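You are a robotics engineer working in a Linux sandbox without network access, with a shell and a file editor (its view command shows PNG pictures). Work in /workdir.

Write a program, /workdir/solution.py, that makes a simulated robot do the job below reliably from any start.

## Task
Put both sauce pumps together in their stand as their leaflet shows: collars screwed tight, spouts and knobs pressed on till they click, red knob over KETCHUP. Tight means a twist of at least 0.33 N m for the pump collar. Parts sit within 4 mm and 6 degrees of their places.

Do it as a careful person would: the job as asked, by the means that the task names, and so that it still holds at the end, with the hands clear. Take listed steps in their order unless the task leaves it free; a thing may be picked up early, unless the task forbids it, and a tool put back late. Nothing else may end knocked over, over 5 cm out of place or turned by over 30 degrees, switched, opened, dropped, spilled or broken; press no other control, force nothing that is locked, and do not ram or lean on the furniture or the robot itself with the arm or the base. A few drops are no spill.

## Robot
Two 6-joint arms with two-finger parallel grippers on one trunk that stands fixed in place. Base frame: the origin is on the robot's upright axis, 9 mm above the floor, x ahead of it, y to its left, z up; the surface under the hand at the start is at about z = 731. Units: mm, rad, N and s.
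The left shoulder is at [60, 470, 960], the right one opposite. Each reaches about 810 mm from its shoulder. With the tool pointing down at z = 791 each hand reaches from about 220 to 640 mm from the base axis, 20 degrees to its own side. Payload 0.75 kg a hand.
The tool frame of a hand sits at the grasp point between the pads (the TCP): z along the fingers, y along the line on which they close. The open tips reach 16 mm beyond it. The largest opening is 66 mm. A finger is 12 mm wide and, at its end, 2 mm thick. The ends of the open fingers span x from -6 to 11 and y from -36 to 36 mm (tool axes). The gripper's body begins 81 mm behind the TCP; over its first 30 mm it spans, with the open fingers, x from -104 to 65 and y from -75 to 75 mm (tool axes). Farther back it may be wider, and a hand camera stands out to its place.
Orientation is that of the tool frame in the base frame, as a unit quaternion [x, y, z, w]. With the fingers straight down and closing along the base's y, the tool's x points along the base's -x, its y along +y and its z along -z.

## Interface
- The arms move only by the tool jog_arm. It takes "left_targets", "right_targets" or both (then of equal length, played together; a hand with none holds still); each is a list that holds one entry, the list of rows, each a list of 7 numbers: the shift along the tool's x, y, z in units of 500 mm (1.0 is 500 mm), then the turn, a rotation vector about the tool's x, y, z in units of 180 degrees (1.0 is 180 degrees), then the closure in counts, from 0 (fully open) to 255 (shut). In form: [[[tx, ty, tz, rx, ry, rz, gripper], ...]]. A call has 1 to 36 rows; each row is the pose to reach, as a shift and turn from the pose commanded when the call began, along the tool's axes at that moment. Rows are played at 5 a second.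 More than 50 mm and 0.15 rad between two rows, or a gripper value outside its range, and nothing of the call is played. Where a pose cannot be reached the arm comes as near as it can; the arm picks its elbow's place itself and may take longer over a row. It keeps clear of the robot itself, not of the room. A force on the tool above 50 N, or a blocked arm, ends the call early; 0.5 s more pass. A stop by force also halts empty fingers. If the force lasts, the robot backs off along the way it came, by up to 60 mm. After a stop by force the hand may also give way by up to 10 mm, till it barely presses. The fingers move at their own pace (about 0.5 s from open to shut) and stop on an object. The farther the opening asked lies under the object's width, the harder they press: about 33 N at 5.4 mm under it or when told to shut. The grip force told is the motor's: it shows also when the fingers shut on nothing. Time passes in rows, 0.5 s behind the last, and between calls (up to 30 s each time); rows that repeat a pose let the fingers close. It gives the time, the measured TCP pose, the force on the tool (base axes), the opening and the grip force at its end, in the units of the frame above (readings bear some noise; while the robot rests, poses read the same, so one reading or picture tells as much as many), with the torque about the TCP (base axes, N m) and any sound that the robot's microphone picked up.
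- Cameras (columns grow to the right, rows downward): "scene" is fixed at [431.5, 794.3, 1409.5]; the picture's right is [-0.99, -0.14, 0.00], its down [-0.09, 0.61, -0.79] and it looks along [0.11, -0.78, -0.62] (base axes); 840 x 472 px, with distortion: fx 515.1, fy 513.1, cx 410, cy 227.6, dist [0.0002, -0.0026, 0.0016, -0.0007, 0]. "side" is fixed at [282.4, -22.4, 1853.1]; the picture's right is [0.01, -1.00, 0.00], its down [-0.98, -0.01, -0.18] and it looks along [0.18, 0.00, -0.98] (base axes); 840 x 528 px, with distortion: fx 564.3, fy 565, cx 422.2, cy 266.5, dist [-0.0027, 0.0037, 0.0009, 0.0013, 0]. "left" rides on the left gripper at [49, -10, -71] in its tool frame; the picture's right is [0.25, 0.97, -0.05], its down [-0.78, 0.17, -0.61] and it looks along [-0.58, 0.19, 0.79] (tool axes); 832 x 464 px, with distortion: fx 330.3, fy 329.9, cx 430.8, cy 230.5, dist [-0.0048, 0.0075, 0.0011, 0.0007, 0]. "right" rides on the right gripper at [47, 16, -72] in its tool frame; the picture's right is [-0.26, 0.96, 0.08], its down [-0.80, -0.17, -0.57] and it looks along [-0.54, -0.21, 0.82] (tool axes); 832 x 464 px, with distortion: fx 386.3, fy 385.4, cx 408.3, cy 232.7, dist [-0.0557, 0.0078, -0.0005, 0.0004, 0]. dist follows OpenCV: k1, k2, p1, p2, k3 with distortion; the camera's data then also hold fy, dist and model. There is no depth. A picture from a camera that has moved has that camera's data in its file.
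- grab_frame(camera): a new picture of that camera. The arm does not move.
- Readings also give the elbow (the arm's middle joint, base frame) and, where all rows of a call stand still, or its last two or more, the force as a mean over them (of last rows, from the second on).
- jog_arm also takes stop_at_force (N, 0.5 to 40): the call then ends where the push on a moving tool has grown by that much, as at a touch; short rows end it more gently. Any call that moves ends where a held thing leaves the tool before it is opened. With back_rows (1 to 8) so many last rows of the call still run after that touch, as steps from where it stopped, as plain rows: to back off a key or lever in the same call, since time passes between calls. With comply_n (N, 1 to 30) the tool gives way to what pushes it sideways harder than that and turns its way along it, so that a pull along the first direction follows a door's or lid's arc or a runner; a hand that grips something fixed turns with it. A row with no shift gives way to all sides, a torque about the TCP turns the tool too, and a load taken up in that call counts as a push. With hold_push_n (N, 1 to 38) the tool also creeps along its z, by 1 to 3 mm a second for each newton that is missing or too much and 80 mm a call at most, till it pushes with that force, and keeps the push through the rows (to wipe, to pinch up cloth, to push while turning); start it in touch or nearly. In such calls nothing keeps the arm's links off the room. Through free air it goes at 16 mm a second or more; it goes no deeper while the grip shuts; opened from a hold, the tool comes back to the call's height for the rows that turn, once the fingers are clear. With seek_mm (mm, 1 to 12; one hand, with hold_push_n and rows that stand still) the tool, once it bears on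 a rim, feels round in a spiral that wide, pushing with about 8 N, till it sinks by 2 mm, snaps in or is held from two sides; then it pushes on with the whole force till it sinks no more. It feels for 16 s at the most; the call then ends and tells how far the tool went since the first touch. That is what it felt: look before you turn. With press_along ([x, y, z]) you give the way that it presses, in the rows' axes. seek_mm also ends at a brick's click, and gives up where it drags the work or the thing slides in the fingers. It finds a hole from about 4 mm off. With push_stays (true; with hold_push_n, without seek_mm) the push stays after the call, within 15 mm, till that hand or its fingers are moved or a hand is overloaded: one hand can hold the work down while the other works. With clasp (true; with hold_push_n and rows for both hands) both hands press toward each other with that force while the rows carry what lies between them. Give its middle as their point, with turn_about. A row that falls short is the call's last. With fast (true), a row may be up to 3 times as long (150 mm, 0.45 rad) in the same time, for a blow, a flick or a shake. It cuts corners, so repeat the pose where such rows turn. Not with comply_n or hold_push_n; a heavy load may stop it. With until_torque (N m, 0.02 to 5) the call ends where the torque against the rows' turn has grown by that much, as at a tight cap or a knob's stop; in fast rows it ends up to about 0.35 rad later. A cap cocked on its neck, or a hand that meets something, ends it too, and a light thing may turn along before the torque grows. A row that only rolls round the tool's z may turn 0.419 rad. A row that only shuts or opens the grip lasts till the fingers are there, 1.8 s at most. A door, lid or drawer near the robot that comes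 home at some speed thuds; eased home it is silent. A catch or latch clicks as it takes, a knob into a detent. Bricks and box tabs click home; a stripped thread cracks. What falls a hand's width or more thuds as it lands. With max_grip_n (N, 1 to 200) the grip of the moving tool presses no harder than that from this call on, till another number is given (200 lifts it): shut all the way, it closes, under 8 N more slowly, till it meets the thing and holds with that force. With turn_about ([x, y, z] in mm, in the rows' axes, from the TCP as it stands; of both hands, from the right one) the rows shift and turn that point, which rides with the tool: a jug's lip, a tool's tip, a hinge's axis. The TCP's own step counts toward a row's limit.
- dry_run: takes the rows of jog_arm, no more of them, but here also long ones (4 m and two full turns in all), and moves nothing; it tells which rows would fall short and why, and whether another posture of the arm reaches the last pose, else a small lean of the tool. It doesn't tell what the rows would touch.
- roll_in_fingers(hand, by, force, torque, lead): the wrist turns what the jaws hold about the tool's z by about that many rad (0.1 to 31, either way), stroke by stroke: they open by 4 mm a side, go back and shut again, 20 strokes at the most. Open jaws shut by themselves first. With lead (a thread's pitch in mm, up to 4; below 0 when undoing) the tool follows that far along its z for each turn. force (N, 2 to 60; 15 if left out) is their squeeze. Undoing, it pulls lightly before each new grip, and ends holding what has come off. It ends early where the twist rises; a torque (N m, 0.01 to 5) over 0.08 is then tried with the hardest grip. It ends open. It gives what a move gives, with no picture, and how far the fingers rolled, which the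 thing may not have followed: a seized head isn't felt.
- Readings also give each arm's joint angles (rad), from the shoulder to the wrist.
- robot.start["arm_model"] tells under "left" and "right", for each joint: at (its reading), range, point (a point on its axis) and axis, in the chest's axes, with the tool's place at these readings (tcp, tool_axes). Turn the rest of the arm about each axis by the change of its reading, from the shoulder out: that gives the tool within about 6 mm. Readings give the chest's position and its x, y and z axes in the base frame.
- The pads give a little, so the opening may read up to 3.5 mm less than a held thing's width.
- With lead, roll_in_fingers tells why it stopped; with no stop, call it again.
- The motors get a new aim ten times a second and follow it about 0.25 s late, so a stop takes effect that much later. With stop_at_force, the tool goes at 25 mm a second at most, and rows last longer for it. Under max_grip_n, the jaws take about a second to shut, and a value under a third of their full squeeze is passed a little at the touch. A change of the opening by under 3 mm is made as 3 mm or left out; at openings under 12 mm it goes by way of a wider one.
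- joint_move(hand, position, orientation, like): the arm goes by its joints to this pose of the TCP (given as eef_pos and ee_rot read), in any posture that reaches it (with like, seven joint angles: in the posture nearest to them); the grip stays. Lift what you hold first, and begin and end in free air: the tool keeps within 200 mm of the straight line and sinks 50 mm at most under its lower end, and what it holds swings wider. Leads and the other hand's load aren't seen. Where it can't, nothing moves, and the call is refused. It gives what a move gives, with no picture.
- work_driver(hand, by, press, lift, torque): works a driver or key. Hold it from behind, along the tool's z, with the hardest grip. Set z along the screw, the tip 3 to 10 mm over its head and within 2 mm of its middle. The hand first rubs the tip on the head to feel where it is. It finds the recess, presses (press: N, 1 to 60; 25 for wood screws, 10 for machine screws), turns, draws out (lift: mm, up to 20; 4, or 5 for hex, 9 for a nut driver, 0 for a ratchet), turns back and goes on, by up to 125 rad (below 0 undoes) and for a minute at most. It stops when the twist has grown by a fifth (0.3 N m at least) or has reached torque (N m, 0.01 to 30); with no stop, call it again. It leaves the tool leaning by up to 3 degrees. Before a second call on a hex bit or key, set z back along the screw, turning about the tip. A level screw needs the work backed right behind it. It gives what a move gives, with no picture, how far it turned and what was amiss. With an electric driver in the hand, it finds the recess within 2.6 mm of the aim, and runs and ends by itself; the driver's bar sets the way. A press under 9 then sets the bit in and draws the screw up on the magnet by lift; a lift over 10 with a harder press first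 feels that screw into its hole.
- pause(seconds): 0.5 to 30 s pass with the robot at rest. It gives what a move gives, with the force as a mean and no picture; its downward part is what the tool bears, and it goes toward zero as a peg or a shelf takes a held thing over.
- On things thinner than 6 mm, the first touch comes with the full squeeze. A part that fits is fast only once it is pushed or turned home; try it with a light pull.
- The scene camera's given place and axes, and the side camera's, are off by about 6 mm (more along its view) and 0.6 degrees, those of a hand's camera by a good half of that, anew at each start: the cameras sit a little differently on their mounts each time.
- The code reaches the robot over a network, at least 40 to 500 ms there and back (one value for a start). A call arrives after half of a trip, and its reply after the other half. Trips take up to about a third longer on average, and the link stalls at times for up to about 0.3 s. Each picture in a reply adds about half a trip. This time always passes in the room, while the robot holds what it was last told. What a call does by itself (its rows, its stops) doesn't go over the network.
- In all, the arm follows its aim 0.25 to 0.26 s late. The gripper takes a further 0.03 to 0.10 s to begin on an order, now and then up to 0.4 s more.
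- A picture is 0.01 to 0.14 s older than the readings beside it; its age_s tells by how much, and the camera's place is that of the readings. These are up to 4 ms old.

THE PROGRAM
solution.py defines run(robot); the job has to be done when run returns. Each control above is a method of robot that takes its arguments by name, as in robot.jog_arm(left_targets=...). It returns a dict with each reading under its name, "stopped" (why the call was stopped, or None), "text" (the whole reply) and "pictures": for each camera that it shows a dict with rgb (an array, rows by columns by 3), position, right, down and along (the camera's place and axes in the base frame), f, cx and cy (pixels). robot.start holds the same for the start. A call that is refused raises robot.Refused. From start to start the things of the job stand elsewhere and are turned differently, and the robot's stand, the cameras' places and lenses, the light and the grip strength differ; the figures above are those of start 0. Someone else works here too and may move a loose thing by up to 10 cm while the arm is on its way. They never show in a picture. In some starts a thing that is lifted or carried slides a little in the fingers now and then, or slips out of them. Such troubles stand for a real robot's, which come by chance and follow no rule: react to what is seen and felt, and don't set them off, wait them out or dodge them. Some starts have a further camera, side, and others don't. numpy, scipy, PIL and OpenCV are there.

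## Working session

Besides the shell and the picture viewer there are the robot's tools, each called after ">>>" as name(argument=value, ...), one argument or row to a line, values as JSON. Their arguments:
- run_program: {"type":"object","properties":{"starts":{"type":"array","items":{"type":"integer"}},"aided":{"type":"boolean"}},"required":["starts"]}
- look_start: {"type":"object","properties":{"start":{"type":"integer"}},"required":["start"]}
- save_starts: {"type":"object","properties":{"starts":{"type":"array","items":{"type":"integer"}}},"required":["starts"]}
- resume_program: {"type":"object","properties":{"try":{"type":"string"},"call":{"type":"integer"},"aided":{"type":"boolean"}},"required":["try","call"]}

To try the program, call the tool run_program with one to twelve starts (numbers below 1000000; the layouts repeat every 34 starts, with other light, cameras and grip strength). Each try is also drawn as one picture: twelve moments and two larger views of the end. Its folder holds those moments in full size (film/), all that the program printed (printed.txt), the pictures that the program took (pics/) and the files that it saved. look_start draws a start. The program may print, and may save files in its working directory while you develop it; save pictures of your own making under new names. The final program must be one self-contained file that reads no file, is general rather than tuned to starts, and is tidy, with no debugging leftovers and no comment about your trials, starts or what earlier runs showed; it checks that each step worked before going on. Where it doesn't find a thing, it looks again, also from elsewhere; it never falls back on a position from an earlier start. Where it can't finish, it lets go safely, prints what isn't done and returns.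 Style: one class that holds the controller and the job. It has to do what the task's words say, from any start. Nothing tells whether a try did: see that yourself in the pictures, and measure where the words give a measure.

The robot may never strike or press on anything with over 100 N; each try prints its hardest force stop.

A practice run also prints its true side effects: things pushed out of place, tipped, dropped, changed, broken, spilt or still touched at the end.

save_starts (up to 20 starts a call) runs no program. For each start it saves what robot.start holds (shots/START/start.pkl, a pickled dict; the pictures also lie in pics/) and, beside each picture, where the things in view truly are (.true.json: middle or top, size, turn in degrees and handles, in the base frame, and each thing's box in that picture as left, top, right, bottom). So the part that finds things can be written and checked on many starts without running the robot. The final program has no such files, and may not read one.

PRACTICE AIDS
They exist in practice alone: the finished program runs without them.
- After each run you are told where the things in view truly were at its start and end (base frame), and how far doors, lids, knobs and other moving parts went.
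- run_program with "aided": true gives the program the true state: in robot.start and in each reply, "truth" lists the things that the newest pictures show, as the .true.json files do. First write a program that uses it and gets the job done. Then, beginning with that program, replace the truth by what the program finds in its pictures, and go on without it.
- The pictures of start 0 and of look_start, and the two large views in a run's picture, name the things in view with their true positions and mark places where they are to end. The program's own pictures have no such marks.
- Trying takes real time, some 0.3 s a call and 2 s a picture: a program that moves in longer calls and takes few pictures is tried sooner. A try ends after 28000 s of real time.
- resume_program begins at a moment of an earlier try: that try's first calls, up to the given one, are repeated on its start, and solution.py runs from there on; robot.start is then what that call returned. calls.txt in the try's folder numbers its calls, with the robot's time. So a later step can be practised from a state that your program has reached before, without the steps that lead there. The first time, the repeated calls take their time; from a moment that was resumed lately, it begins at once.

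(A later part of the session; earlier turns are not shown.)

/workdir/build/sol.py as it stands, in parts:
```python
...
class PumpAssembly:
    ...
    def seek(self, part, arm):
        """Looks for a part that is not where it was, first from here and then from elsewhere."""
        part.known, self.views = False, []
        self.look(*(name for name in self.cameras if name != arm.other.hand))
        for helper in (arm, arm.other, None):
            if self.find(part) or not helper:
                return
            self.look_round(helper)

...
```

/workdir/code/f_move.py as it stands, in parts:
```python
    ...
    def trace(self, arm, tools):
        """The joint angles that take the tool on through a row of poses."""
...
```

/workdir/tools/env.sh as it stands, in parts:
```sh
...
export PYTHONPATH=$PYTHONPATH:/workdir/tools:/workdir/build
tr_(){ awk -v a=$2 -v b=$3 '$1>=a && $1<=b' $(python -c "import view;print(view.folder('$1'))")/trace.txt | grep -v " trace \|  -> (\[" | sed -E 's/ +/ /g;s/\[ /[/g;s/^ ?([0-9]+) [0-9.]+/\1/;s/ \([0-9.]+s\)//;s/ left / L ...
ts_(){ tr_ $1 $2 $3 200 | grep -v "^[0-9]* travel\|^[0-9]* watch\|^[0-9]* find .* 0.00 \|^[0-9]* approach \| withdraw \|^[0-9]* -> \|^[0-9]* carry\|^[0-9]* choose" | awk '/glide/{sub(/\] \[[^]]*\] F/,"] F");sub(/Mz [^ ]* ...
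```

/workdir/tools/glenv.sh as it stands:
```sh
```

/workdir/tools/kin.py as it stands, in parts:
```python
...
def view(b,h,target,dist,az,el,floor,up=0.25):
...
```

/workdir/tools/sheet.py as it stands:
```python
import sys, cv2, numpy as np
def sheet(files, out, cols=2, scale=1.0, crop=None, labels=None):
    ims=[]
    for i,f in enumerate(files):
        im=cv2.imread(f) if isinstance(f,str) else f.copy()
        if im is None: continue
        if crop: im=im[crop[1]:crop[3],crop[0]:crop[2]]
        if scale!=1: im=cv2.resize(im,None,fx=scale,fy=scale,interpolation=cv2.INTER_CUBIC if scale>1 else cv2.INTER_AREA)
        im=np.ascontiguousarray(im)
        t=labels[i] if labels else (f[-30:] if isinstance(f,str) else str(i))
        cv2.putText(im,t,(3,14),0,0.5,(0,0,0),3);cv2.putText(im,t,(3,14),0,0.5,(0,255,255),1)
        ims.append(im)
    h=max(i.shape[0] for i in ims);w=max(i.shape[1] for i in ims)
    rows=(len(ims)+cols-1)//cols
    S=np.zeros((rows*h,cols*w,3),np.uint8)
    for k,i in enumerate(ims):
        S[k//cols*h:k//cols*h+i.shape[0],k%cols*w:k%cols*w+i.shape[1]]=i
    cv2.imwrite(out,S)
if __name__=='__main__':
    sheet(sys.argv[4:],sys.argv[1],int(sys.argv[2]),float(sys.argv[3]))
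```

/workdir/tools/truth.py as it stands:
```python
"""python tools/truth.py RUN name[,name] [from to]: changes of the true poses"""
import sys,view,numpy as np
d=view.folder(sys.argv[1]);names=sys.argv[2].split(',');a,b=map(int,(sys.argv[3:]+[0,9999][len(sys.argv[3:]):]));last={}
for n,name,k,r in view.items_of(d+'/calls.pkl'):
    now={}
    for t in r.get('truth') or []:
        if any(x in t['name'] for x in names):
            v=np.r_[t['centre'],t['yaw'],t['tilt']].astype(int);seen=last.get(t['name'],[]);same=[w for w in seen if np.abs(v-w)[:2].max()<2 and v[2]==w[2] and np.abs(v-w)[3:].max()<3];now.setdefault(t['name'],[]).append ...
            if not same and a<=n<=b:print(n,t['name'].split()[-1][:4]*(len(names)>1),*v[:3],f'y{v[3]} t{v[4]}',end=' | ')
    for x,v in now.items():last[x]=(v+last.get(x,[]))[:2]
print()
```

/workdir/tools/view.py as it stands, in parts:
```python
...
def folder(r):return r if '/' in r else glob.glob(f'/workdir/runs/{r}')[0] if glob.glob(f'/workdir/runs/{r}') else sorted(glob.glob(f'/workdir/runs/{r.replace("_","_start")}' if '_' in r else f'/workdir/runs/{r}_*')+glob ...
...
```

```bash
cd /workdir && . tools/env.sh; ts_ 024_137 213 222 150; echo ....; ts_ 024_145 765 1018 150 | grep -v "^[0-9]* look\|^[0-9]* glide\|open_to\|park\|pick "; echo; ts_ 024_145 805 813 150; echo ...; ts_ 024_137 529 533; echo ...; ts_ 024_137 781 806
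```

```text
213 glide L [606.8 12.8 970. ] t50 a-60 err [-0.1 -0.2 -1.2] F [7.4 -4.1 -0.8] w 32.2
215 look L R stand 0.82 bar29:0.93 spr37:0.59 held [608. 9.1 874.3] tilt 0.4 yaw -60.2
216 glide L [606.7 12.7 959.5] t50 a-60 err [0.3 0.3 -2.2] F [10.1 -6.3 1.1] w 32.2
218 look L R stand 0.82 bar29:0.92 held [609.1 9.7 863.5] tilt 0.1 yaw -60.4
219 glide L [606.7 12.6 891.5] t50 a-60 err [6.6 -4.8 50.5] F [-4.9 5.7 21.9] w 32.2
219 wiggle L [608.3 12.7 936.9] t55 a-59
221 glide L [606.7 12.6 891.5] t50 a-60 err [6.5 -3.9 50.1] F [-16.1 13.5 19.3] w 32.2
221 xx insert RuntimeError('the barrel is pushed aside')
221 recover
222 glide L [613.2 8.6 981.6] t55 a-59 err [0.7 1.6 -4.2] F [6. -3.5 -3.5] w 32.2
222 insert L barrel#1
....
765 pose_in knob [-0.6 1.8 -0. 0.2 0.3 -1.2] 0.75
765 real 43.5
765 put_in spout 1
765 pose_in spout [-36. -106.2 99. -2.1 284.3 -92. ] 0.9302325581395349
765 plan spout#31 arr(1, 4, 4) 4 -> {cost=31.80 arm=left grip=1055 spot=[317.5 81.3 752.9] t88 a-116}
773 set_down L arr(1, 4, 4)
779 pose_in spout [-18.8 -116. 109.9 -235.8 154.7 -101.3] 0.7866666666666666
779 plan spout#31 arr(1, 4, 4) 6 -> {cost=15.19 arm=right grip=1194 spot=None}
791 insert R spout#1
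793 hop R [571.8 -40.5 1046.2] t78 a44 err [0.3 0.4 3.3] 
806 point_ahead -1.2 0.6052631578947368
806 press R [486.3 -84.5 899.1] t90 a75 10
811 check_seat spout#31 R left
813 xx check_seat RuntimeError('the spout is not in its place')
813 xx insert RuntimeError('the spout is not in its place')
813 recover
813 seek spout#31
817 hop R [619.2 -128.3 1030.1] t65 a27 err [-0.3 -3.7 2.2] 
819 find spout#31 0.69 [259.1 -63.2 744.9] tilt 71.9 yaw 24.7
819 pose_in spout [71.7 9.9 22.9 -289.1 3.6 -109.6] 0.6890756302521008
819 plan spout#31 arr(1, 4, 4) 8 -> {cost=16.07 arm=right grip=676 spot=[544.7 -480.4 751.4] t180 a-121}
823 xx approach RuntimeError('the spout has moved')
823 recover
823 pose_in spout [82.3 11. 25. -293.6 6.1 -108.8] 0.5
823 plan spout#31 arr(1, 4, 4) 10 -> {cost=inf arm=left grip=0 spot=None} 
823 plan spout#31 arr(312, 4, 4) 99 -> {cost=inf arm=left grip=0 spot=None}
823 recover
823 seek spout#31
827 find spout#31 0.68 [256.2 -60.4 752.7] tilt 92.0 yaw 24.4
829 find spout#31 0.66 [256.3 -61. 752.7] tilt 92.0 yaw 24.0 
829 pose_in spout [91.6 13.7 20. -292.1 5.7 -101.1] 0.6574074074074074
829 plan spout#31 arr(1, 4, 4) 12 -> {cost=26.04 arm=right grip=675 spot=[544.7 -480.4 751.4] t180 a-122}
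841 set_down R arr(1, 4, 4)
843 hop R [552. -264.4 979.8] t59 a15 err [-2.4 -4.9 3. ] 
855 pose_in spout [-63.6 -76.1 69.2 5. -406.7 -92.1] 0.4375
855 plan spout#32 arr(1, 4, 4) 4 -> {cost=27.81 arm=right grip=687 spot=[317.5 81.3 753. ] t88 a-116}
857 hop R [563.6 -401.8 825.4] t36 a16 err [-3.4 -1.4 -5.1] 
866 set_down R arr(1, 4, 4)
872 pose_in spout [-20. -115. 109.3 -232.8 159.1 -101.3] 0.8941176470588236
872 plan spout#32 arr(1, 4, 4) 6 -> {cost=15.69 arm=right grip=1194 spot=None}
882 insert R spout#1
884 hop R [571.4 -43.7 1051.5] t78 a43 err [0.3 -0.5 5.4] 
898 point_ahead 1.8 0.41739130434782606
901 point_ahead 0.3 0.49193548387096775
901 press R [487.4 -87.5 899.5] t90 a74 10
905 check_seat spout#32 R left
907 pose_in spout [-1.9 -5.5 -9.8 0.5 -0. 2.3] 0.5609756097560976
907 real 49.5
907 push_home spout#32
910 hop R [617.5 -80.8 995.7] t64 a30 err [-0.2 -3.9 8.2] 
920 point_ahead -10.2 0.4819277108433735
923 point_ahead -0.7 0.4943820224719101
923 press R [527. -76.9 892. ] t26 a-4 46
932 hop R [527.1 -77.4 900.5] t26 a-3 err [-1. 2.2 0.9] 
935 check_seat spout#32 R left
937 pose_in spout [1.3 -4.4 -1.1 -0. -0.3 2.1] 0.6
937 real 51.4
937 push_home spout#32
944 hop L [441.1 63.2 921.4] t37 a-65 err [2.7 5.6 3.3] 
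948 point_ahead -3.3 0.5121951219512195
951 point_ahead -0.3 0.43037974683544306
951 press R [526.1 -80. 892.2] t25 a5 46
960 hop R [525.6 -80.5 900.3] t25 a5 err [-0.7 2.3 1.6] 
963 check_seat spout#32 R left
965 refit spout#32 0.49 [530.1 -78.1 850.5] tilt 4.8 yaw -11.6
965 pose_in spout [0.5 -4.6 -10.7 -0.4 0.1 1.9] 0.4942528735632184
965 real 53.4
965 push_home spout#32
972 hop L [408.1 35.4 919.3] t37 a-50 err [5.5 9.2 0.1] 
976 point_ahead -9.9 0.5783132530120482
979 point_ahead -0.1 0.5176470588235295
979 press R [525.9 -78.9 892.3] t25 a1 46
988 hop R [525.6 -79.4 900. ] t25 a1 err [-0.7 2.1 1.2] 
991 check_seat spout#32 R left
993 pose_in spout [1.9 -4.8 6.9 0.2 -0.1 2.3] 0.5581395348837209
993 real 55.2
993 push_home spout#32
1002 hop L [405.6 35.1 917.5] t37 a-49 err [5.4 9.2 0. ] 
1006 point_ahead 9.6 0.6091954022988506
1009 point_ahead 1.1 0.5697674418604651
1009 press R [530. -79.6 890.8] t15 a2 46
1013 !! None heard: snap
1016 check_seat spout#32 R left
1018 pose_in spout [0.7 -1. 1.6 -0.2 0.4 1.1] 0.5057471264367817
1018 real 56.6
1018 put_in spout -1
1018 pose_in spout [2. -1.5 61.6 29.3 -320.5 -102.7] None
1018 plan spout#31 arr(1, 4, 4) 14 -> {cost=1.04 arm=right grip=18 spot=None} 

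806 look R L stand 0.71 lid27:0.53 spo31:0.61 spo32:0.20 col36:0.36
806 point_ahead -1.2 0.6052631578947368
806 press R [486.3 -84.5 899.1] t90 a75 10
807 glide R [486.3 -84.5 905.4] t90 a75 err [0.3 -1.3 -6.4] F [-2.9 -1.9 3.4] w 7.5
808 glide R [486.3 -84.5 899.1] t90 a75 err [0.1 -1.2 -0.7] F [-4.6 -3.7 6.7] w 7.5
809 glide R [486.3 -84.5 898.4] t90 a75 err [0.3 -0. 0.7] F [-0.3 -1.4 1.5] w 7.5 [0. 0. 0.]
810 open_to R 21.94 -> 21.6
811 glide R [478.8 -113.3 928.4] t90 a75 err [-0.9 2. 1.1] F [4.6 2.8 -4.9] w 21.6
811 check_seat spout#31 R left
813 look R L stand 0.68 spo31:0.01 spo32:0.57 col36:0.40
813 xx check_seat RuntimeError('the spout is not in its place')
813 xx insert RuntimeError('the spout is not in its place')
813 recover
813 seek spout#31
...
529 look L stand 0.90 col35:0.99
529 pose_in collar [0.2 0.1 -0. -0.1 0.5 -0.3] 0.9875
529 real 30.7
529 put_in collar -1
529 pose_in collar [0. 0.2 0. -105.5 -108.8 -107.1] None
529 plan collar#36 arr(1, 4, 4) 4 -> {cost=1.73 arm=right grip=40 spot=None} 
529 pick R collar#36 40
531 look R stand 0.45 sta1:0.33 pan23:0.12 gra24:0.52 spo31:0.56 col36:0.00
531 find collar#36 0.85 [470.9 -258.2 757.9] tilt 0.1 yaw 161.9 
531 refit collar#36 0.85 [470.9 -258.2 757.9] tilt 0.1 yaw 161.9
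531 xx approach RuntimeError('the collar has moved')
531 xx pick RuntimeError('the collar has moved')
531 recover
531 pose_in collar [-0.1 0.1 -0. -146.4 -170.8 -106.9] 0.8495575221238938
531 plan collar#36 arr(1, 4, 4) 6 -> {cost=2.08 arm=right grip=40 spot=None} 
531 pick R collar#36 40
533 look R stand 0.87 col36:0.97
...
781 look L R stand 0.74 pan23:0.47 gra24:0.49 spo32:0.57
781 pose_in spout [-1. -3. 0.9 -0.4 -0.6 2.1] 0.5714285714285714
781 real 48.0
781 push_home spout#32
783 look L stand 0.85 spo32:0.67
784 glide L [549. 12.2 923.5] t43 a-2 err [-2.2 1.1 -4.5] F [-8.2 10.4 0.3] w 20.7
785 glide L [549. 12.2 923.5] t43 a-2 err [0.4 -0.7 -1. ] F [-3.3 3.2 -0.1] w 20.7
786 look L stand 0.82 spo32:0.72
787 glide L [554.4 12. 908.6] t43 a-2 err [0.3 -0.4 2. ] F [-5.9 7.3 1.2] w 20.7
789 open_to L 0.00 -> 8.1
791 look L R stand 0.76 spo32:0.46 kno40:0.60
791 point_ahead -0.7 0.4567901234567901
791 press L [554.8 11.9 900.5] t43 a-2 46
792 glide L [554.8 11.9 910.6] t43 a-2 err [0. -0.4 -0.4] F [7.3 -9.8 4.7] w 8.1
793 glide L [554.8 11.9 910.3] t43 a-2 err [0.1 -0.1 -0.8] F [-5.8 6. 9.7] w 8.1
794 glide L [554.8 11.9 909.5] t43 a-2 err [-1.7 1.3 0.1] F [-2.7 3.8 9.6] w 8.1
795 glide L [554.8 11.9 909.6] t43 a-2 err [-1.4 0.7 -1.1] F [-10.2 10. 22.8] w 8.1
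796 glide L [554.8 11.9 908.5] t43 a-2 err [-1.9 1. -0. ] F [8.9 -12. 24.7] w 8.1
797 glide L [554.8 11.9 908.5] t43 a-2 err [-2.4 0.7 -2.3] F [-7.3 9.3 31.7] w 8.1
798 glide L [554.8 11.9 901.2] t43 a-2 err [-2.4 0.6 4.7] F [-2.7 3. 36.6] w 7.8
799 hop L [552.3 13.2 908.9] t43 a-2 err [3.8 11.9 2.3] 
800 glide L [554.8 11.9 905.9] t43 a-2 err [-2.7 0.6 -0.3] F [-13.8 16.3 36.4] w 7.8
801 hop L [551.9 13.8 908.7] t43 a-2 err [3.7 12.3 2.4] 
802 !! stopped in row 5 (left hand): the arm was blocked; the commanded pose is now the measured one
802 xx glide RuntimeError('the L arm was stopped in row 5 (left hand): the arm was blocked; the commanded pose is now the measured
802 xx press RuntimeError('the L arm was stopped in row 5 (left hand): the arm was blocked; the commanded pose is now the measured
802 xx push_home RuntimeError('the L arm was stopped in row 5 (left hand): the arm was blocked; the commanded pose is now the meas
802 recover
803 open_to L 20.38 -> 21.0
804 hop L [551.2 13.3 908.8] t43 a-2 err [3.7 11.6 0.5] 
805 glide L [536.1 13.3 946.7] t43 a-2 err [0.2 1.9 -1.1] F [3.8 -4.5 -1.8] w 21.0
805 real 49.7
805 push_home spout#32
```

```bash
cd /workdir && . tools/env.sh; cat > tools/spouts.py <<'E'
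"""python tools/spouts.py RUN.. : presses of spouts"""
import sys,re,view
for run in sys.argv[1:]:
    on=False;out=[];cur=None
    for l in open(view.folder(run)+'/trace.txt'):
        l=re.sub(r'\[ +','[',re.sub(' +',' ',l.strip()));w=l.split()
        if len(w)<4:continue
        if w[2]=='put_in':on=w[3]=='spout';out+=['\n'+run+' '+w[0]]*on
        if not on:continue
        if w[2]=='press':cur=[];out.append(f'\n   {w[0]} press {w[3][0]} {" ".join(w[7:])}:')
        elif cur is not None and w[2]=='glide':cur.append(l)
        elif 'snap' in l:out.append('SNAP@%s'%(len(cur)+1 if cur is not None else 'elsewhere'))
        elif cur is not None and w[2] in('open_to','recover'):
            g=cur[-2] if len(cur)>1 else '';m=re.search(r'err (\[.*?\]).* F (\[.*?\])',g);out.append(f'n={len(cur)-1}'+(f' err {m[1]} F {m[2]}' if m else ''));cur=None
        elif w[2]=='pose_in' and abs(float(w[8]))<10:out.append('-> '+' '.join(w[4:10]))
    print(*out)
E
python tools/spouts.py 019_20 019_3 019_4 019_7 020_74 021_71 021_75 022_46 022_66 022_88 022_105 024_137 024_139 024_145 | grep -v '^$'
```

```text
019_20 369 
   390 press l t50 a-9 (4,8): n=1 err [-0.3 0.7 -0.9] F [9. -11.9 0.2] -> [-0.2 -1.9 -0.2 -1. -0.1 1.4] 
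   402 press r t41 a-13 (8,16,23,29,34,38): SNAP@1 n=1 err [1.5 -0.3 -0.5] F [-5.1 -8.5 7.4] -> [-0.9 -1.2 -5.8 -0.3 -0.3 -0.9]
019_4 282 
   376 press r t19 a2 (4,8): n=1 err [-1. -0.5 -3.1] F [9.9 9. 1.4] -> [0.4 -2.4 -3.9 -0.4 -1. 1.4] 
   388 press r t23 a-7 (8,16,23,29,34,38): SNAP@1 n=1 err [-0.2 0.5 -1. ] F [9.5 9.4 5. ] -> [-0.1 -2. -3.1 -0.2 -0.8 1.6]
020_74 652 
   791 press l ] t51 a-0 (4,8): n=1 err [-1. -0.2 -1.6] F [8.7 -11. 0. ] -> [0.4 -3. -0.3 -0.6 -0. 1.1] 
   802 press l t33 a-1 (8,16,23,29,34,38): SNAP@1 n=1 err [-0. -1. -0.7] F [-5.5 7.9 7.7] -> [-0.7 -3. -0.2 -0.7 -0.1 0.7] 
020_74 807 
   827 press r ] t30 a-16 (4,8): n=0
021_71 828 
   991 press r t88 a74 10: n=2 err [0.1 -0.3 -1.5] F [-6.2 -5. 6.3] -> [-1.1 -3.4 -3.3 -0.2 0.6 1.3] 
   1006 press l t44 a-4 40: SNAP@4 n=4 err [-0.3 1.5 -1. ] F [-1.4 5.4 17.5] -> [-0.1 -3.4 -3.5 -0. -0.1 2. 
021_71 1014 
   1041 press r t91 a90 10: n=2 err [-0.6 -0.9 -0.5] F [-5.6 -1.6 5.3] -> [-0.3 -3.8 -0.2 -0.3 0.3 2.2] 
   1056 press r t44 a-0 40:
021_75 766 
   868 press l t91 a-87 10: n=2 err [0. -0.2 -1.5] F [-6.3 3.3 6.4] -> [0. 0. 0. -0. 0. 2.] 
   881 press l t40 a4 40: SNAP@7 n=5 err [0.5 1. -0.5] F [-7.3 9.9 27.2] 
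   896 press l t41 a2 40: n=6 err [-0.3 -0.2 -0.1] F [-6.2 7.4 27.6] 
   912 press l t42 a2 40: n=6 err [-0.5 -0.6 -0.1] F [-6.6 8. 26.9] 
   928 press l t42 a3 40: n=5 err [-0. -0.1 -0.2] F [5.3 -3.3 24.2] 
   943 press l t42 a2 40: n=6 err [-0.4 -0.5 -0.3] F [-7.4 8.8 26.8] 
   959 press l t41 a1 40: n=5 err [-0.3 -0.1 -0.3] F [-0.9 -0.4 29.3] 
   974 press l ] t42 a1 40: n=6 err [0.5 -0.1 -0.4] F [-0.1 -1. 29.7] 
   990 press l t41 a2 40: n=8 err [-0.4 -0.8 -0.1] F [12.2 -13.4 37. ] -> [0.8 -1.5 -1.8 -0.4 0.4 1.7] 
021_75 1002 
   1096 press r t31 a3 10: n=2 err [-1.2 -0.8 -5. ] F [-0.4 -0.1 8. ] -> [0. 0. 0. 0. 0. 2.]
022_88 155 
   218 press l t52 a-10 10: n=2 err [0.8 0.8 -0.1] F [-1.9 2.6 4.9] -> [-1.4 -3.2 0.6 -0.2 -0.2 0.3] 
   239 press r t44 a-9 46: SNAP@3 n=3 err [0.4 -0.1 -1.8] F [2.4 5.1 19.1] -> [-0.8 -0.1 1.2 -0.3 -0.2 0.8] 
022_88 247 
   268 press r t12 a4 10: n=2 err [0. -0.4 -1.1] F [3.5 2.9 9.2] -> [0. 0. 0. 0. -0. 2.] 
   291 press r ] t12 a-9 46: SNAP@4 n=4 err [-1.1 0.5 -11.8] F [-2.9 -2.8 15. ] -> [-0.6 -2.7 -1.1 0.1 -0.4 2.
024_137 712 
   774 press l t40 a1 10: n=2 err [0.7 0.2 -0.3] F [2.3 -3.2 7.7] -> [-1. -3. 0.9 -0.4 -0.6 2.1] 
   791 press l t43 a-2 46: n=7 err [-2.4 0.6 4.7] F [-2.7 3. 36.6] 
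   818 press l t45 a2 46: n=8 err [-2.5 -0.4 -0.2] F [-16.2 24. 37.8] -> [-2.2 -3.7 -4.8 0.6 -0.1 1.2] 
   846 press l t44 a-2 46: SNAP@5 n=5 err [-1.5 -0.6 -1.1] F [-5.8 7.7 25.9] -> [-0.9 -1.1 0.9 0.7 -0.1 0.1] 
024_137 856 
   914 press r t19 a11 10: n=2 err [-1.3 -1.1 -1. ] F [2.2 1.9 1. ] -> [-0.2 -3.4 -0.7 0.1 0.1 1.8] 
   930 press r t24 a-3 46: n=8 err [-2. -2.1 -0.2] F [-11.6 -14.9 37.8] -> [0.5 -3.9 -0.1 -0.4 0.4 1.9] 
   958 press r t24 a0 46: SNAP@6 n=6 err [-0.1 -0.8 -0.2] F [-7.6 -9.6 32.6] -> [0.1 -1.4 0.9 -0.1 0. 1.5]
024_139 790 
   834 press r t91 a79 10: n=3 err [-0.9 -0.4 -1. ] F [-6.3 -4.7 11.7] 
   898 press l t91 a-89 10: n=1 err [0.1 -0.1 -2.6] F [-9. 3. 5.9] -> [1.4 -4.6 1.5 -0.2 -0.6 1.9] 
   919 press l t56 a-2 46: SNAP@6 n=6 err [1.1 1.1 -1.4] F [6.5 -5.1 31.9] -> [0.3 -1.4 0.4 0.7 0.3 0.7] 
024_139 930 
   963 press r t91 a91 10: n=1 err [0.1 -0.6 -2.8] F [-6.9 -1.7 4.9]
024_145 765 
   806 press r t90 a75 10: n=2 err [0.1 -1.2 -0.7] F [-4.6 -3.7 6.7] -> [71.7 9.9 22.9 -289.1 3.6 -109.6] -> [82.3 11. 25. -293.6 6.1 -108.8] -> [91.6 13.7 20. -292.1 5.7 -101.1] 
   901 press r t90 a74 10: n=1 err [-0.7 -0.3 -4.6] F [-3.5 -1.5 4. ] -> [-1.9 -5.5 -9.8 0.5 -0. 2.3] 
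   923 press r ] t26 a-4 46: n=8 err [0.5 -0.7 -0.1] F [6.5 4.8 42.9] -> [1.3 -4.4 -1.1 -0. -0.3 2.1] 
   951 press r t25 a5 46: n=8 err [-0.3 -0.8 -0.3] F [8.9 8.5 47. ] -> [0.5 -4.6 -10.7 -0.4 0.1 1.9] 
   979 press r t25 a1 46: n=8 err [-0.2 -0.6 0. ] F [0.1 -2.5 42.3] -> [1.9 -4.8 6.9 0.2 -0.1 2.3] 
   1009 press r t15 a2 46: SNAP@4 n=4 err [0.3 0. -0.8] F [-1.9 -3.2 21.1] -> [0.7 -1. 1.6 -0.2 0.4 1.1] 
024_145 1018 
   1039 press r t1 a35 10: n=1 err [-2.6 -0.7 -3.7] F [-9.7 -5.6 0.4] -> [0.1 -4.1 -0. -0.3 -0.2 1.7] 
   1055 press r ] t14 a-2 46: SNAP@4 n=4 err [0.3 -0.2 -0.8] F [-2.5 -3.9 20.8] -> [0.1 -0.5 0.4 0.3 -0.1 0.5]
```

```bash
cd /workdir && . tools/env.sh; python tools/view.py 024_145 922,923,936,937,1008,1009 zoom=528,-78,880 mode=or r=55 px=300 2>&1 | tail -3
```

```text
(no output)
```

View /workdir/v/a.png

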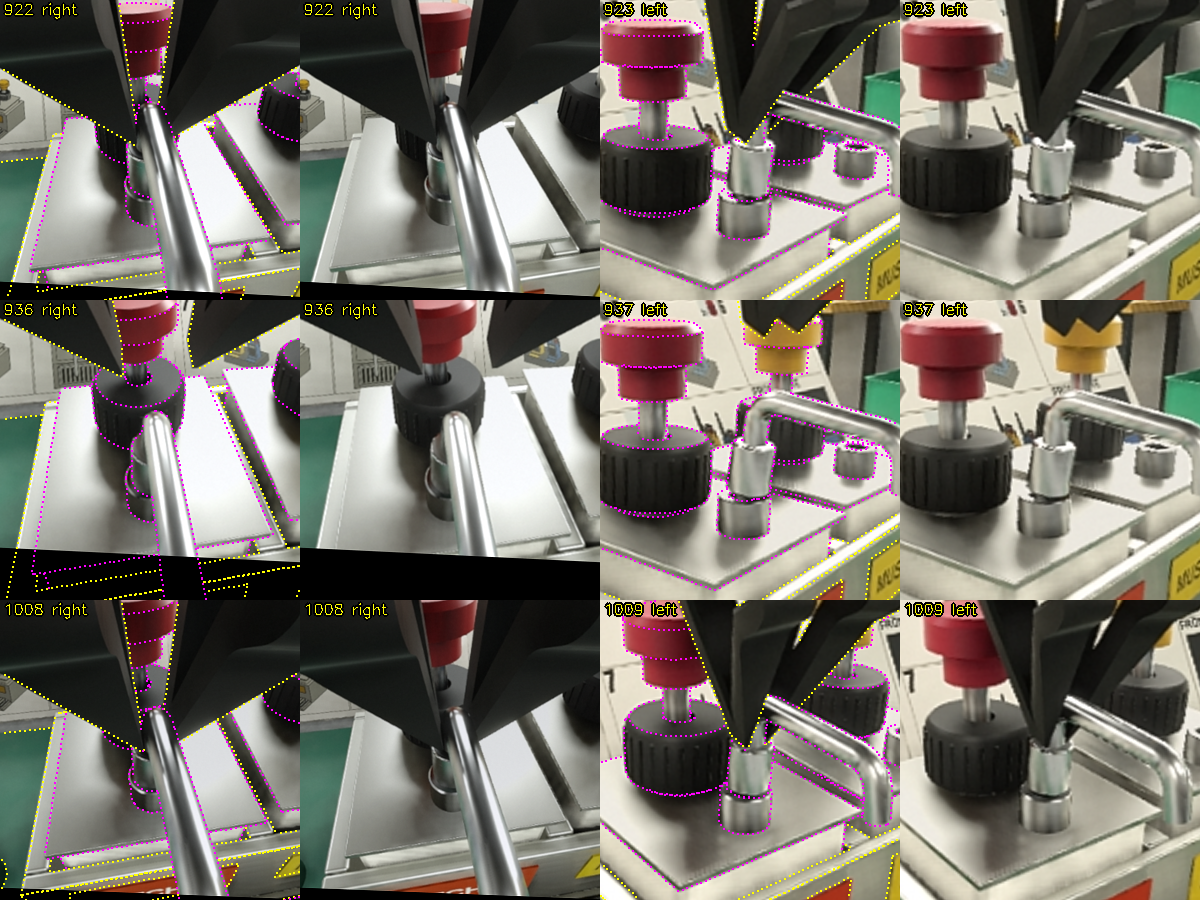

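```bash
cd /workdir && . tools/env.sh; sed -n 276,288p code/h_job.py; ts_ 024_148 126 294 150 | grep -v "park\|pick \|open_to" | awk '!/look/ || /held/'; python tools/truth.py 024_148 ball,barrel 126 294 | cut -c1-170 | head -40
```

```text
        part.clicks = self.clicks
        cameras = self.lower_in(arm, berth)
        way, arm.held = gap(self.pose_of(part), self.over(berth, kind.drop))[3:], None
        self.seat(part, berth, self.in_frame(berth.host, self.pose_of(part)))
        self.loosen(part, (1.5, 1.5, 2, 1, 1, 3))
        self.point_ahead(arm, part, cameras)
        part.T = shifted(berth.T, kind.drop * Z * (kind.proud > 3))
        self.loosen(part, (2, 2, 3, 1, 1, 3))
        if kind.force:
            self.press(arm, shifted(self.pose_of(arm.tool), way), kind.force)
        self.withdraw(arm)
        self.check_seat(part, *cameras)

126 pose_in jar [0.1 0.1 -0.2 -0.1 -0.1 -0.5] 0.9130434782608695
126 real 5.5
126 put_in lid -1
126 free_ball
126 seek ball#42
137 find ball#41 0.44 [450.8 397.7 749.4] tilt 0.0 yaw 4.3
153 find ball#42 0.57 [621.6 -21.8 749.3] tilt 0.0 yaw 4.3
153 plan barrel#29 arr(1, 4, 4) 4 -> {cost=10.36 arm=right grip=116 spot=None} 
157 glide R [438.6 152.6 863.9] t50 a56 err [0.5 -1.2 0.4] F [-6.3 -11.8 1.9] w 52.0
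159 glide R [442.4 158.2 849.5] t50 a56 err [0.7 -0.5 1.1] F [-6.2 -13.1 2.7] w 52.0
161 glide R [442.4 158.2 884.5] t50 a56 err [0.1 0. 1.2] F [-0.4 0.3 -3.6] w 33.1
162 look R stand 0.81 bar29:0.90 held [446.9 165.2 784.4] tilt 1.1 yaw 55.4
162 free_ball
166 look R L stand 0.70 bar29:0.94 spo31:0.17 spr37:0.48 held [618.1 5.8 795.6] tilt 0.6 yaw 49.3
167 glide R [611.9 2.3 856.4] t50 a48 err [0.1 -1.4 0.8] F [-1.1 0.3 2. ] w 33.1
168 glide R [611.9 2.3 856.4] t50 a48 err [0. -0.2 -0.4] F [-3.6 -3.7 1.7] w 33.1
169 glide R [615.5 -33.7 856.4] t50 a48 err [-0.7 0.7 -0.8] F [10.1 6.4 -3.2] w 33.1
170 glide R [611.9 2.3 901.4] t50 a48 err [-1.1 -0.5 -0.9] F [-11.2 -8.9 -0.1] w 33.1
174 look L R scene side stand 0.67 sta1:0.59 pan23:0.56 jar26:0.21 bar29:0.94 spo31:0.57 kno40:0.57 bal41:0.00 bal42:0.00 held [618.2 8.2 799.5] tilt 
174 free_ball
174 set_down R arr(39, 4, 4)
177 look R stand 0.43 bar29:0.00 held [292.6 -240.6 777.6] tilt 87.9 yaw -56.0
178 glide R [350.8 -321.6 767.1] t37 a125 err [1.3 -0.5 -0.2] F [-4.5 -0.7 2.3] w 33.1
180 glide R [360.4 -332.4 807.1] t37 a125 err [0.2 1. -0.6] F [-0.2 0.4 -4.2] w 52.2
181 free_ball
181 seek ball#42
185 find ball#42 0.71 [623.5 -48.8 749.8] tilt 0.0 yaw 4.4
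187 find ball#42 0.78 [623.6 -48.4 749.7] tilt 0.0 yaw 4.4 
187 plan barrel#30 arr(1, 4, 4) 4 -> {cost=8.78 arm=right grip=45 spot=None} 
189 hop R [427.5 -84.8 893.8] t51 a36 err [-6.4 9.9 -5. ] 
192 glide R [385. -151.4 860.5] t50 a19 err [-0.6 1.3 -0.7] F [-2.7 -3. 2.7] w 45.1
194 glide R [391.6 -149.5 845.9] t50 a19 err [-0. 0.6 0.6] F [-3.5 -2.9 2.3] w 45.1
196 glide R [391.6 -149.5 880.9] t50 a19 err [-1.3 -0.4 -0.6] F [0.1 -1.1 -4. ] w 32.2
197 look R stand 0.62 sta1:0.56 jar25:0.46 jar26:0.28 lid28:0.60 bar30:0.78 held [391.6 -148.3 783.3] tilt 1.3 yaw 19.2
197 free_ball
199 REFUSED joint_move it found no way there; nothing moved
199 xx hop Refused('it found no way there; nothing moved')
204 look R L stand 0.69 pan23:0.59 jar26:0.46 bar30:0.93 spr37:0.00 spr38:0.10 held [619.6 -21.3 799.8] tilt 0.2 yaw 3.9
205 glide R [617.4 -17.3 852.2] t51 a3 err [1.9 0.8 11.4] F [-13.8 -16.2 4.4] w 32.2
206 glide R [621.5 -53.3 852.2] t51 a3 err [-0.7 0.2 -1.2] F [10.7 9.9 -3.9] w 32.2
207 glide R [617.4 -17.3 897.2] t51 a3 err [0.6 -1.6 -0.1] F [-7.3 -9.9 0.8] w 32.2
211 look L R scene side stand 0.66 jar25:0.58 jar26:0.43 bar29:0.00 bar30:0.85 spr37:0.51 bal41:0.00 bal42:0.00 held [620.5 -20. 800.5] tilt 0.2 yaw 3
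211 free_ball
211 set_down R arr(39, 4, 4)
214 hop R [453.2 -80.9 1011.1] t65 a52 err [0.5 2.7 -7.6] 
216 look R stand 0.51 sta1:0.52 jar25:0.15 jar26:0.09 bar30:0.61 held [310.5 -141.1 766.5] tilt 0.2 yaw 79.6
217 glide R [309.3 -142.6 836.8] t50 a79 err [0.8 -0.4 -0.2] F [-2.4 -2.7 4.5] w 32.2
219 glide R [306.4 -160.4 874.5] t50 a79 err [1.3 1.2 -0.3] F [2.7 3.3 -3.7] w 44.4
220 free_ball
220 seek ball#42
224 hop R [546.3 -189.1 906. ] t48 a23 err [-5.2 -0.6 0.6] 
226 find ball#42 0.71 [614.1 -89.6 765.2] tilt 0.0 yaw 4.4
228 find ball#42 0.69 [614.2 -89.6 765.2] tilt 0.0 yaw 4.4 
228 plan barrel#30 arr(1, 4, 4) 6 -> {cost=1.63 arm=right grip=42 spot=None} 
231 glide R [312. -148.9 852.2] t40 a95 err [-0.3 0.4 -0.4] F [-2.9 -2.6 1.8] w 52.0
233 glide R [311.6 -143.5 837. ] t40 a95 err [-0.2 0.3 0. ] F [-3.7 -3.7 1.8] w 52.0
235 glide R [311.6 -143.5 872. ] t40 a95 err [-0.6 0.8 -0.6] F [0. 1. -4.3] w 33.1
236 look R stand 0.64 sta1:0.52 pan23:0.47 jar25:0.23 bar30:1.00 held [311.2 -140.7 774. ] tilt 0.4 yaw 95.7
236 free_ball
241 look R L stand 0.74 jar26:0.27 bar29:0.00 bar30:0.90 held [624.1 -58.9 813.9] tilt 0.3 yaw 19.3
242 glide R [618.3 -59.7 862.9] t40 a19 err [-0.7 -2.1 -0.5] F [1.8 1.6 2.6] w 33.1
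243 glide R [618.3 -59.7 862.9] t40 a19 err [0. -1.5 -0.7] F [-9. -7.6 0.2] w 33.1
244 glide R [618.3 -59.7 862.9] t40 a19 err [0.8 -0.3 -0.1] F [-10.3 -7.7 1.1] w 33.1
245 glide R [621. -94.5 862.9] t40 a19 err [-0.2 1.4 0.3] F [6.7 5.8 -1.4] w 33.1
246 glide R [618.3 -59.7 907.9] t40 a19 err [-0.3 -0.2 -2. ] F [-9.7 -8.7 -0.5] w 33.1
250 look L R scene side stand 0.68 pan23:0.59 jar26:0.26 bar29:0.16 bar30:0.79 plu34:0.59 kno40:0.56 bal41:0.00 held [620.5 -59.5 808.8] tilt 0.2 yaw 
250 find ball#41 0.39 [610.3 -105.1 763.3] tilt 0.0 yaw 4.4
250 find ball#42 0.45 [617.8 -99.6 750.2] tilt 0.0 yaw 4.4
250 free_ball
254 look R L stand 0.31 sta1:0.11 jar25:0.24 jar26:0.13 bar30:0.89 spo31:0.00 col36:0.26 spr37:0.07 spr38:0.13 held [622.9 -71.2 801. ] tilt 0.4 yaw 4
254 find stand#1 0.77 [541.5 12.6 749.8] tilt 0.0 yaw 3.9 
254 find spring#37 0.32 [509.9 -491.3 749.5] tilt 90.0 yaw -95.3
255 glide R [618.5 -69.2 853.1] t40 a4 err [-0.6 -0.9 -1.6] F [-3.5 -3. 1.6] w 33.1
256 glide R [621.2 -104. 853.1] t40 a4 err [-0.4 2. 0.3] F [10.2 8.8 -2.7] w 33.1
257 glide R [618.5 -69.2 898.1] t40 a4 err [0.9 -1.4 0.4] F [-9.3 -10.1 -1.1] w 33.1
261 find ball#41 0.50 [583.4 -143.8 809.1] tilt 0.0 yaw 4.3
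261 find ball#42 0.50 [583.5 -143.7 808.3] tilt 0.0 yaw 4.3
261 find ball#42 0.48 [599.2 -133.4 782.1] tilt 0.0 yaw 4.3
261 free_ball
261 set_down R arr(39, 4, 4)
264 look R stand 0.81 bar30:1.00 bal41:0.00 held [285.1 213.2 770.7] tilt 0.6 yaw 79.2
265 glide R [282.9 208.8 837.6] t40 a79 err [0.8 -1.5 -0.5] F [-0.5 -3.1 2.5] w 33.1
267 glide R [280.1 192.3 872.8] t40 a80 err [-1.8 1.1 -1.3] F [4.4 12.2 -2.1] w 52.2
268 free_ball
268 pose_in lid [0.1 -0.1 -17. 74.7 -285.7 -94.8] None
268 plan lid#28 arr(1, 4, 4) 4 -> {cost=2.36 arm=right grip=58 spot=None} 
271 glide R [644.8 -320.5 794.5] t30 a17 err [-0.8 -0.3 0.6] F [-6.8 -0.8 1.7] w 55.2
273 glide R [649. -319.3 779. ] t30 a17 err [-1.2 0. -0.5] F [-7.5 -2.1 1.9] w 55.2
275 glide R [649. -319.3 814. ] t30 a17 err [-3.1 -1.2 -7.6] F [0.5 0.4 -7.2] w 36.3
276 look R stand 0.93 lid28:0.96 held [630.7 -315.9 778. ] tilt 0.4 yaw -13.5
276 insert R lid#-1
280 look R L stand 0.77 lid28:0.83 bar29:0.08 spr38:0.54 bal42:0.00 held [541.3 -41.2 858.7] tilt 0.6 yaw 3.6
280 find ball#42 0.55 [616.1 -122.5 750.9] tilt 0.0 yaw 4.3
281 glide R [558.3 -39.2 881.1] t29 a34 err [-1.8 -0.4 -5.3] F [-2.1 -0.9 -0.4] w 36.3
282 glide R [558.3 -39.2 881.1] t29 a34 err [-1. 0.1 -3. ] F [-0.8 -0.2 -5.3] w 36.3
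283 glide R [558.3 -39.2 881.1] t29 a34 err [-0.5 -0.4 -3.2] F [8.3 7.4 -3. ] w 36.3
284 glide R [558.3 -39.2 881.1] t29 a34 err [-0.7 -0.4 -5.1] F [10. 9.8 -4.9] w 36.3
286 look R L stand 0.76 jar26:0.17 lid27:0.00 lid28:0.78 bar29:0.16 spr38:0.59 held [541.7 -40.1 847.3] tilt 0.5 yaw 3.9
287 glide R [558.2 -39.1 871.3] t29 a34 err [-0.2 -1.1 -0.3] F [-4.7 -4.6 2.1] w 36.3
289 look R L stand 0.82 lid28:0.95 bar29:0.16 spr38:0.56 held [542.3 -40.3 842.8] tilt 0.3 yaw 3.9
290 glide R [558.2 -39. 871.4] t29 a34 err [0.6 0.1 -0.3] F [8.6 7.2 1.9] w 36.3
292 glide R [549.9 -45.3 911.2] t30 a34 err [-0.2 -1.2 -0.3] F [6.8 6. -1.5] w 54.5
292 check_seat lid#28 R left
294 pose_in lid [0.2 -0. -0. 0.7 0.1 0.2] 0.9644670050761421
294 real 12.4
294 put_in lid 1
294 pose_in lid [-0.2 -0.1 -56. 82. 293.3 -94.3] 0.6785714285714286
294 plan lid#27 arr(1, 4, 4) 4 -> {cost=2.27 arm=left grip=518 spot=None} 
153 ball 630 -24 757 y-154 t0 | 160 barr 459 165 797 y-5 t1 | 161 barr 458 164 831 y-5 t1 | 163 barr 627 4 842 y-11 t0 | 166 ball 630 -24 757 y-154 t0 | 167 barr 627 6 80
```

```bash
cd /workdir && . tools/env.sh && cat tools/env.sh && ps aux | grep -v grep | grep -E "python|train" ; tail -n 3 /tmp/train11.log /tmp/train12.log; wc code/*.py; free -m; df -h /workdir | tail -1
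```

```text
. /workdir/tools/glenv.sh
export LP_NUM_THREADS=0 OPENBLAS_NUM_THREADS=1 MALLOC_MMAP_THRESHOLD_=1000000000 MALLOC_TRIM_THRESHOLD_=1000000000
bgrun(){ python -c "import subprocess,sys;subprocess.Popen(sys.argv[2:],stdout=open(sys.argv[1],'w'),stderr=subprocess.STDOUT,stdin=subprocess.DEVNULL,start_new_session=True,preexec_fn=lambda:__import__('os').nice(15))" "$@"; }
waittrain(){ for i in $(seq 1 114); do pgrep -f "python3.13 tools/train.py" >/dev/null || break; sleep 5; done; }
train2(){ rm -f /dev/shm/n*.bin; bgrun /tmp/train11.log python tools/train.py "$@"; sleep 3; bgrun /tmp/train12.log python tools/train.py "$@"; }
export PYTHONPATH=$PYTHONPATH:/workdir/tools:/workdir/build
tr_(){ awk -v a=$2 -v b=$3 '$1>=a && $1<=b' $(python -c "import view;print(view.folder('$1'))")/trace.txt | grep -v " trace \|  -> (\[" | sed -E 's/ +/ /g;s/\[ /[/g;s/^ ?([0-9]+) [0-9.]+/\1/;s/ \([0-9.]+s\)//;s/ left / L /;s/ right / R /' | cut -c1-${4:-150}; }
ts_(){ tr_ $1 $2 $3 200 | grep -v "^[0-9]* travel\|^[0-9]* watch\|^[0-9]* find .* 0.00 \|^[0-9]* approach \| withdraw \|^[0-9]* -> \|^[0-9]* carry\|^[0-9]* choose" | awk '/glide/{sub(/\] \[[^]]*\] F/,"] F");sub(/Mz [^ ]* /,"")} {print}' | cut -c1-${4:-130}; }
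==> /tmp/train11.log <==
497 [1.0147 0.7685] 158

==> /tmp/train12.log <==
502 [1.0069 0.7831] 157
   317   2136  15144 code/a_geom.py
   107    618   5222 code/b_sight.py
   108    835   5522 code/c_arms.py
   214   1755  12927 code/d_parts.py
   375   2528  22963 code/e_know.py
   236   1663  14386 code/f_move.py
    99    739   6518 code/g_plan.py
   593   3586  32126 code/h_job.py
     5      3     49 code/z_end.py
  2054  13863 114857 total
               total        used        free      shared  buff/cache   available
Mem:            3983         910         140          22        3187        3073
Swap:              0           0           0
/dev/vda        252G   21G   61G  26% /
```

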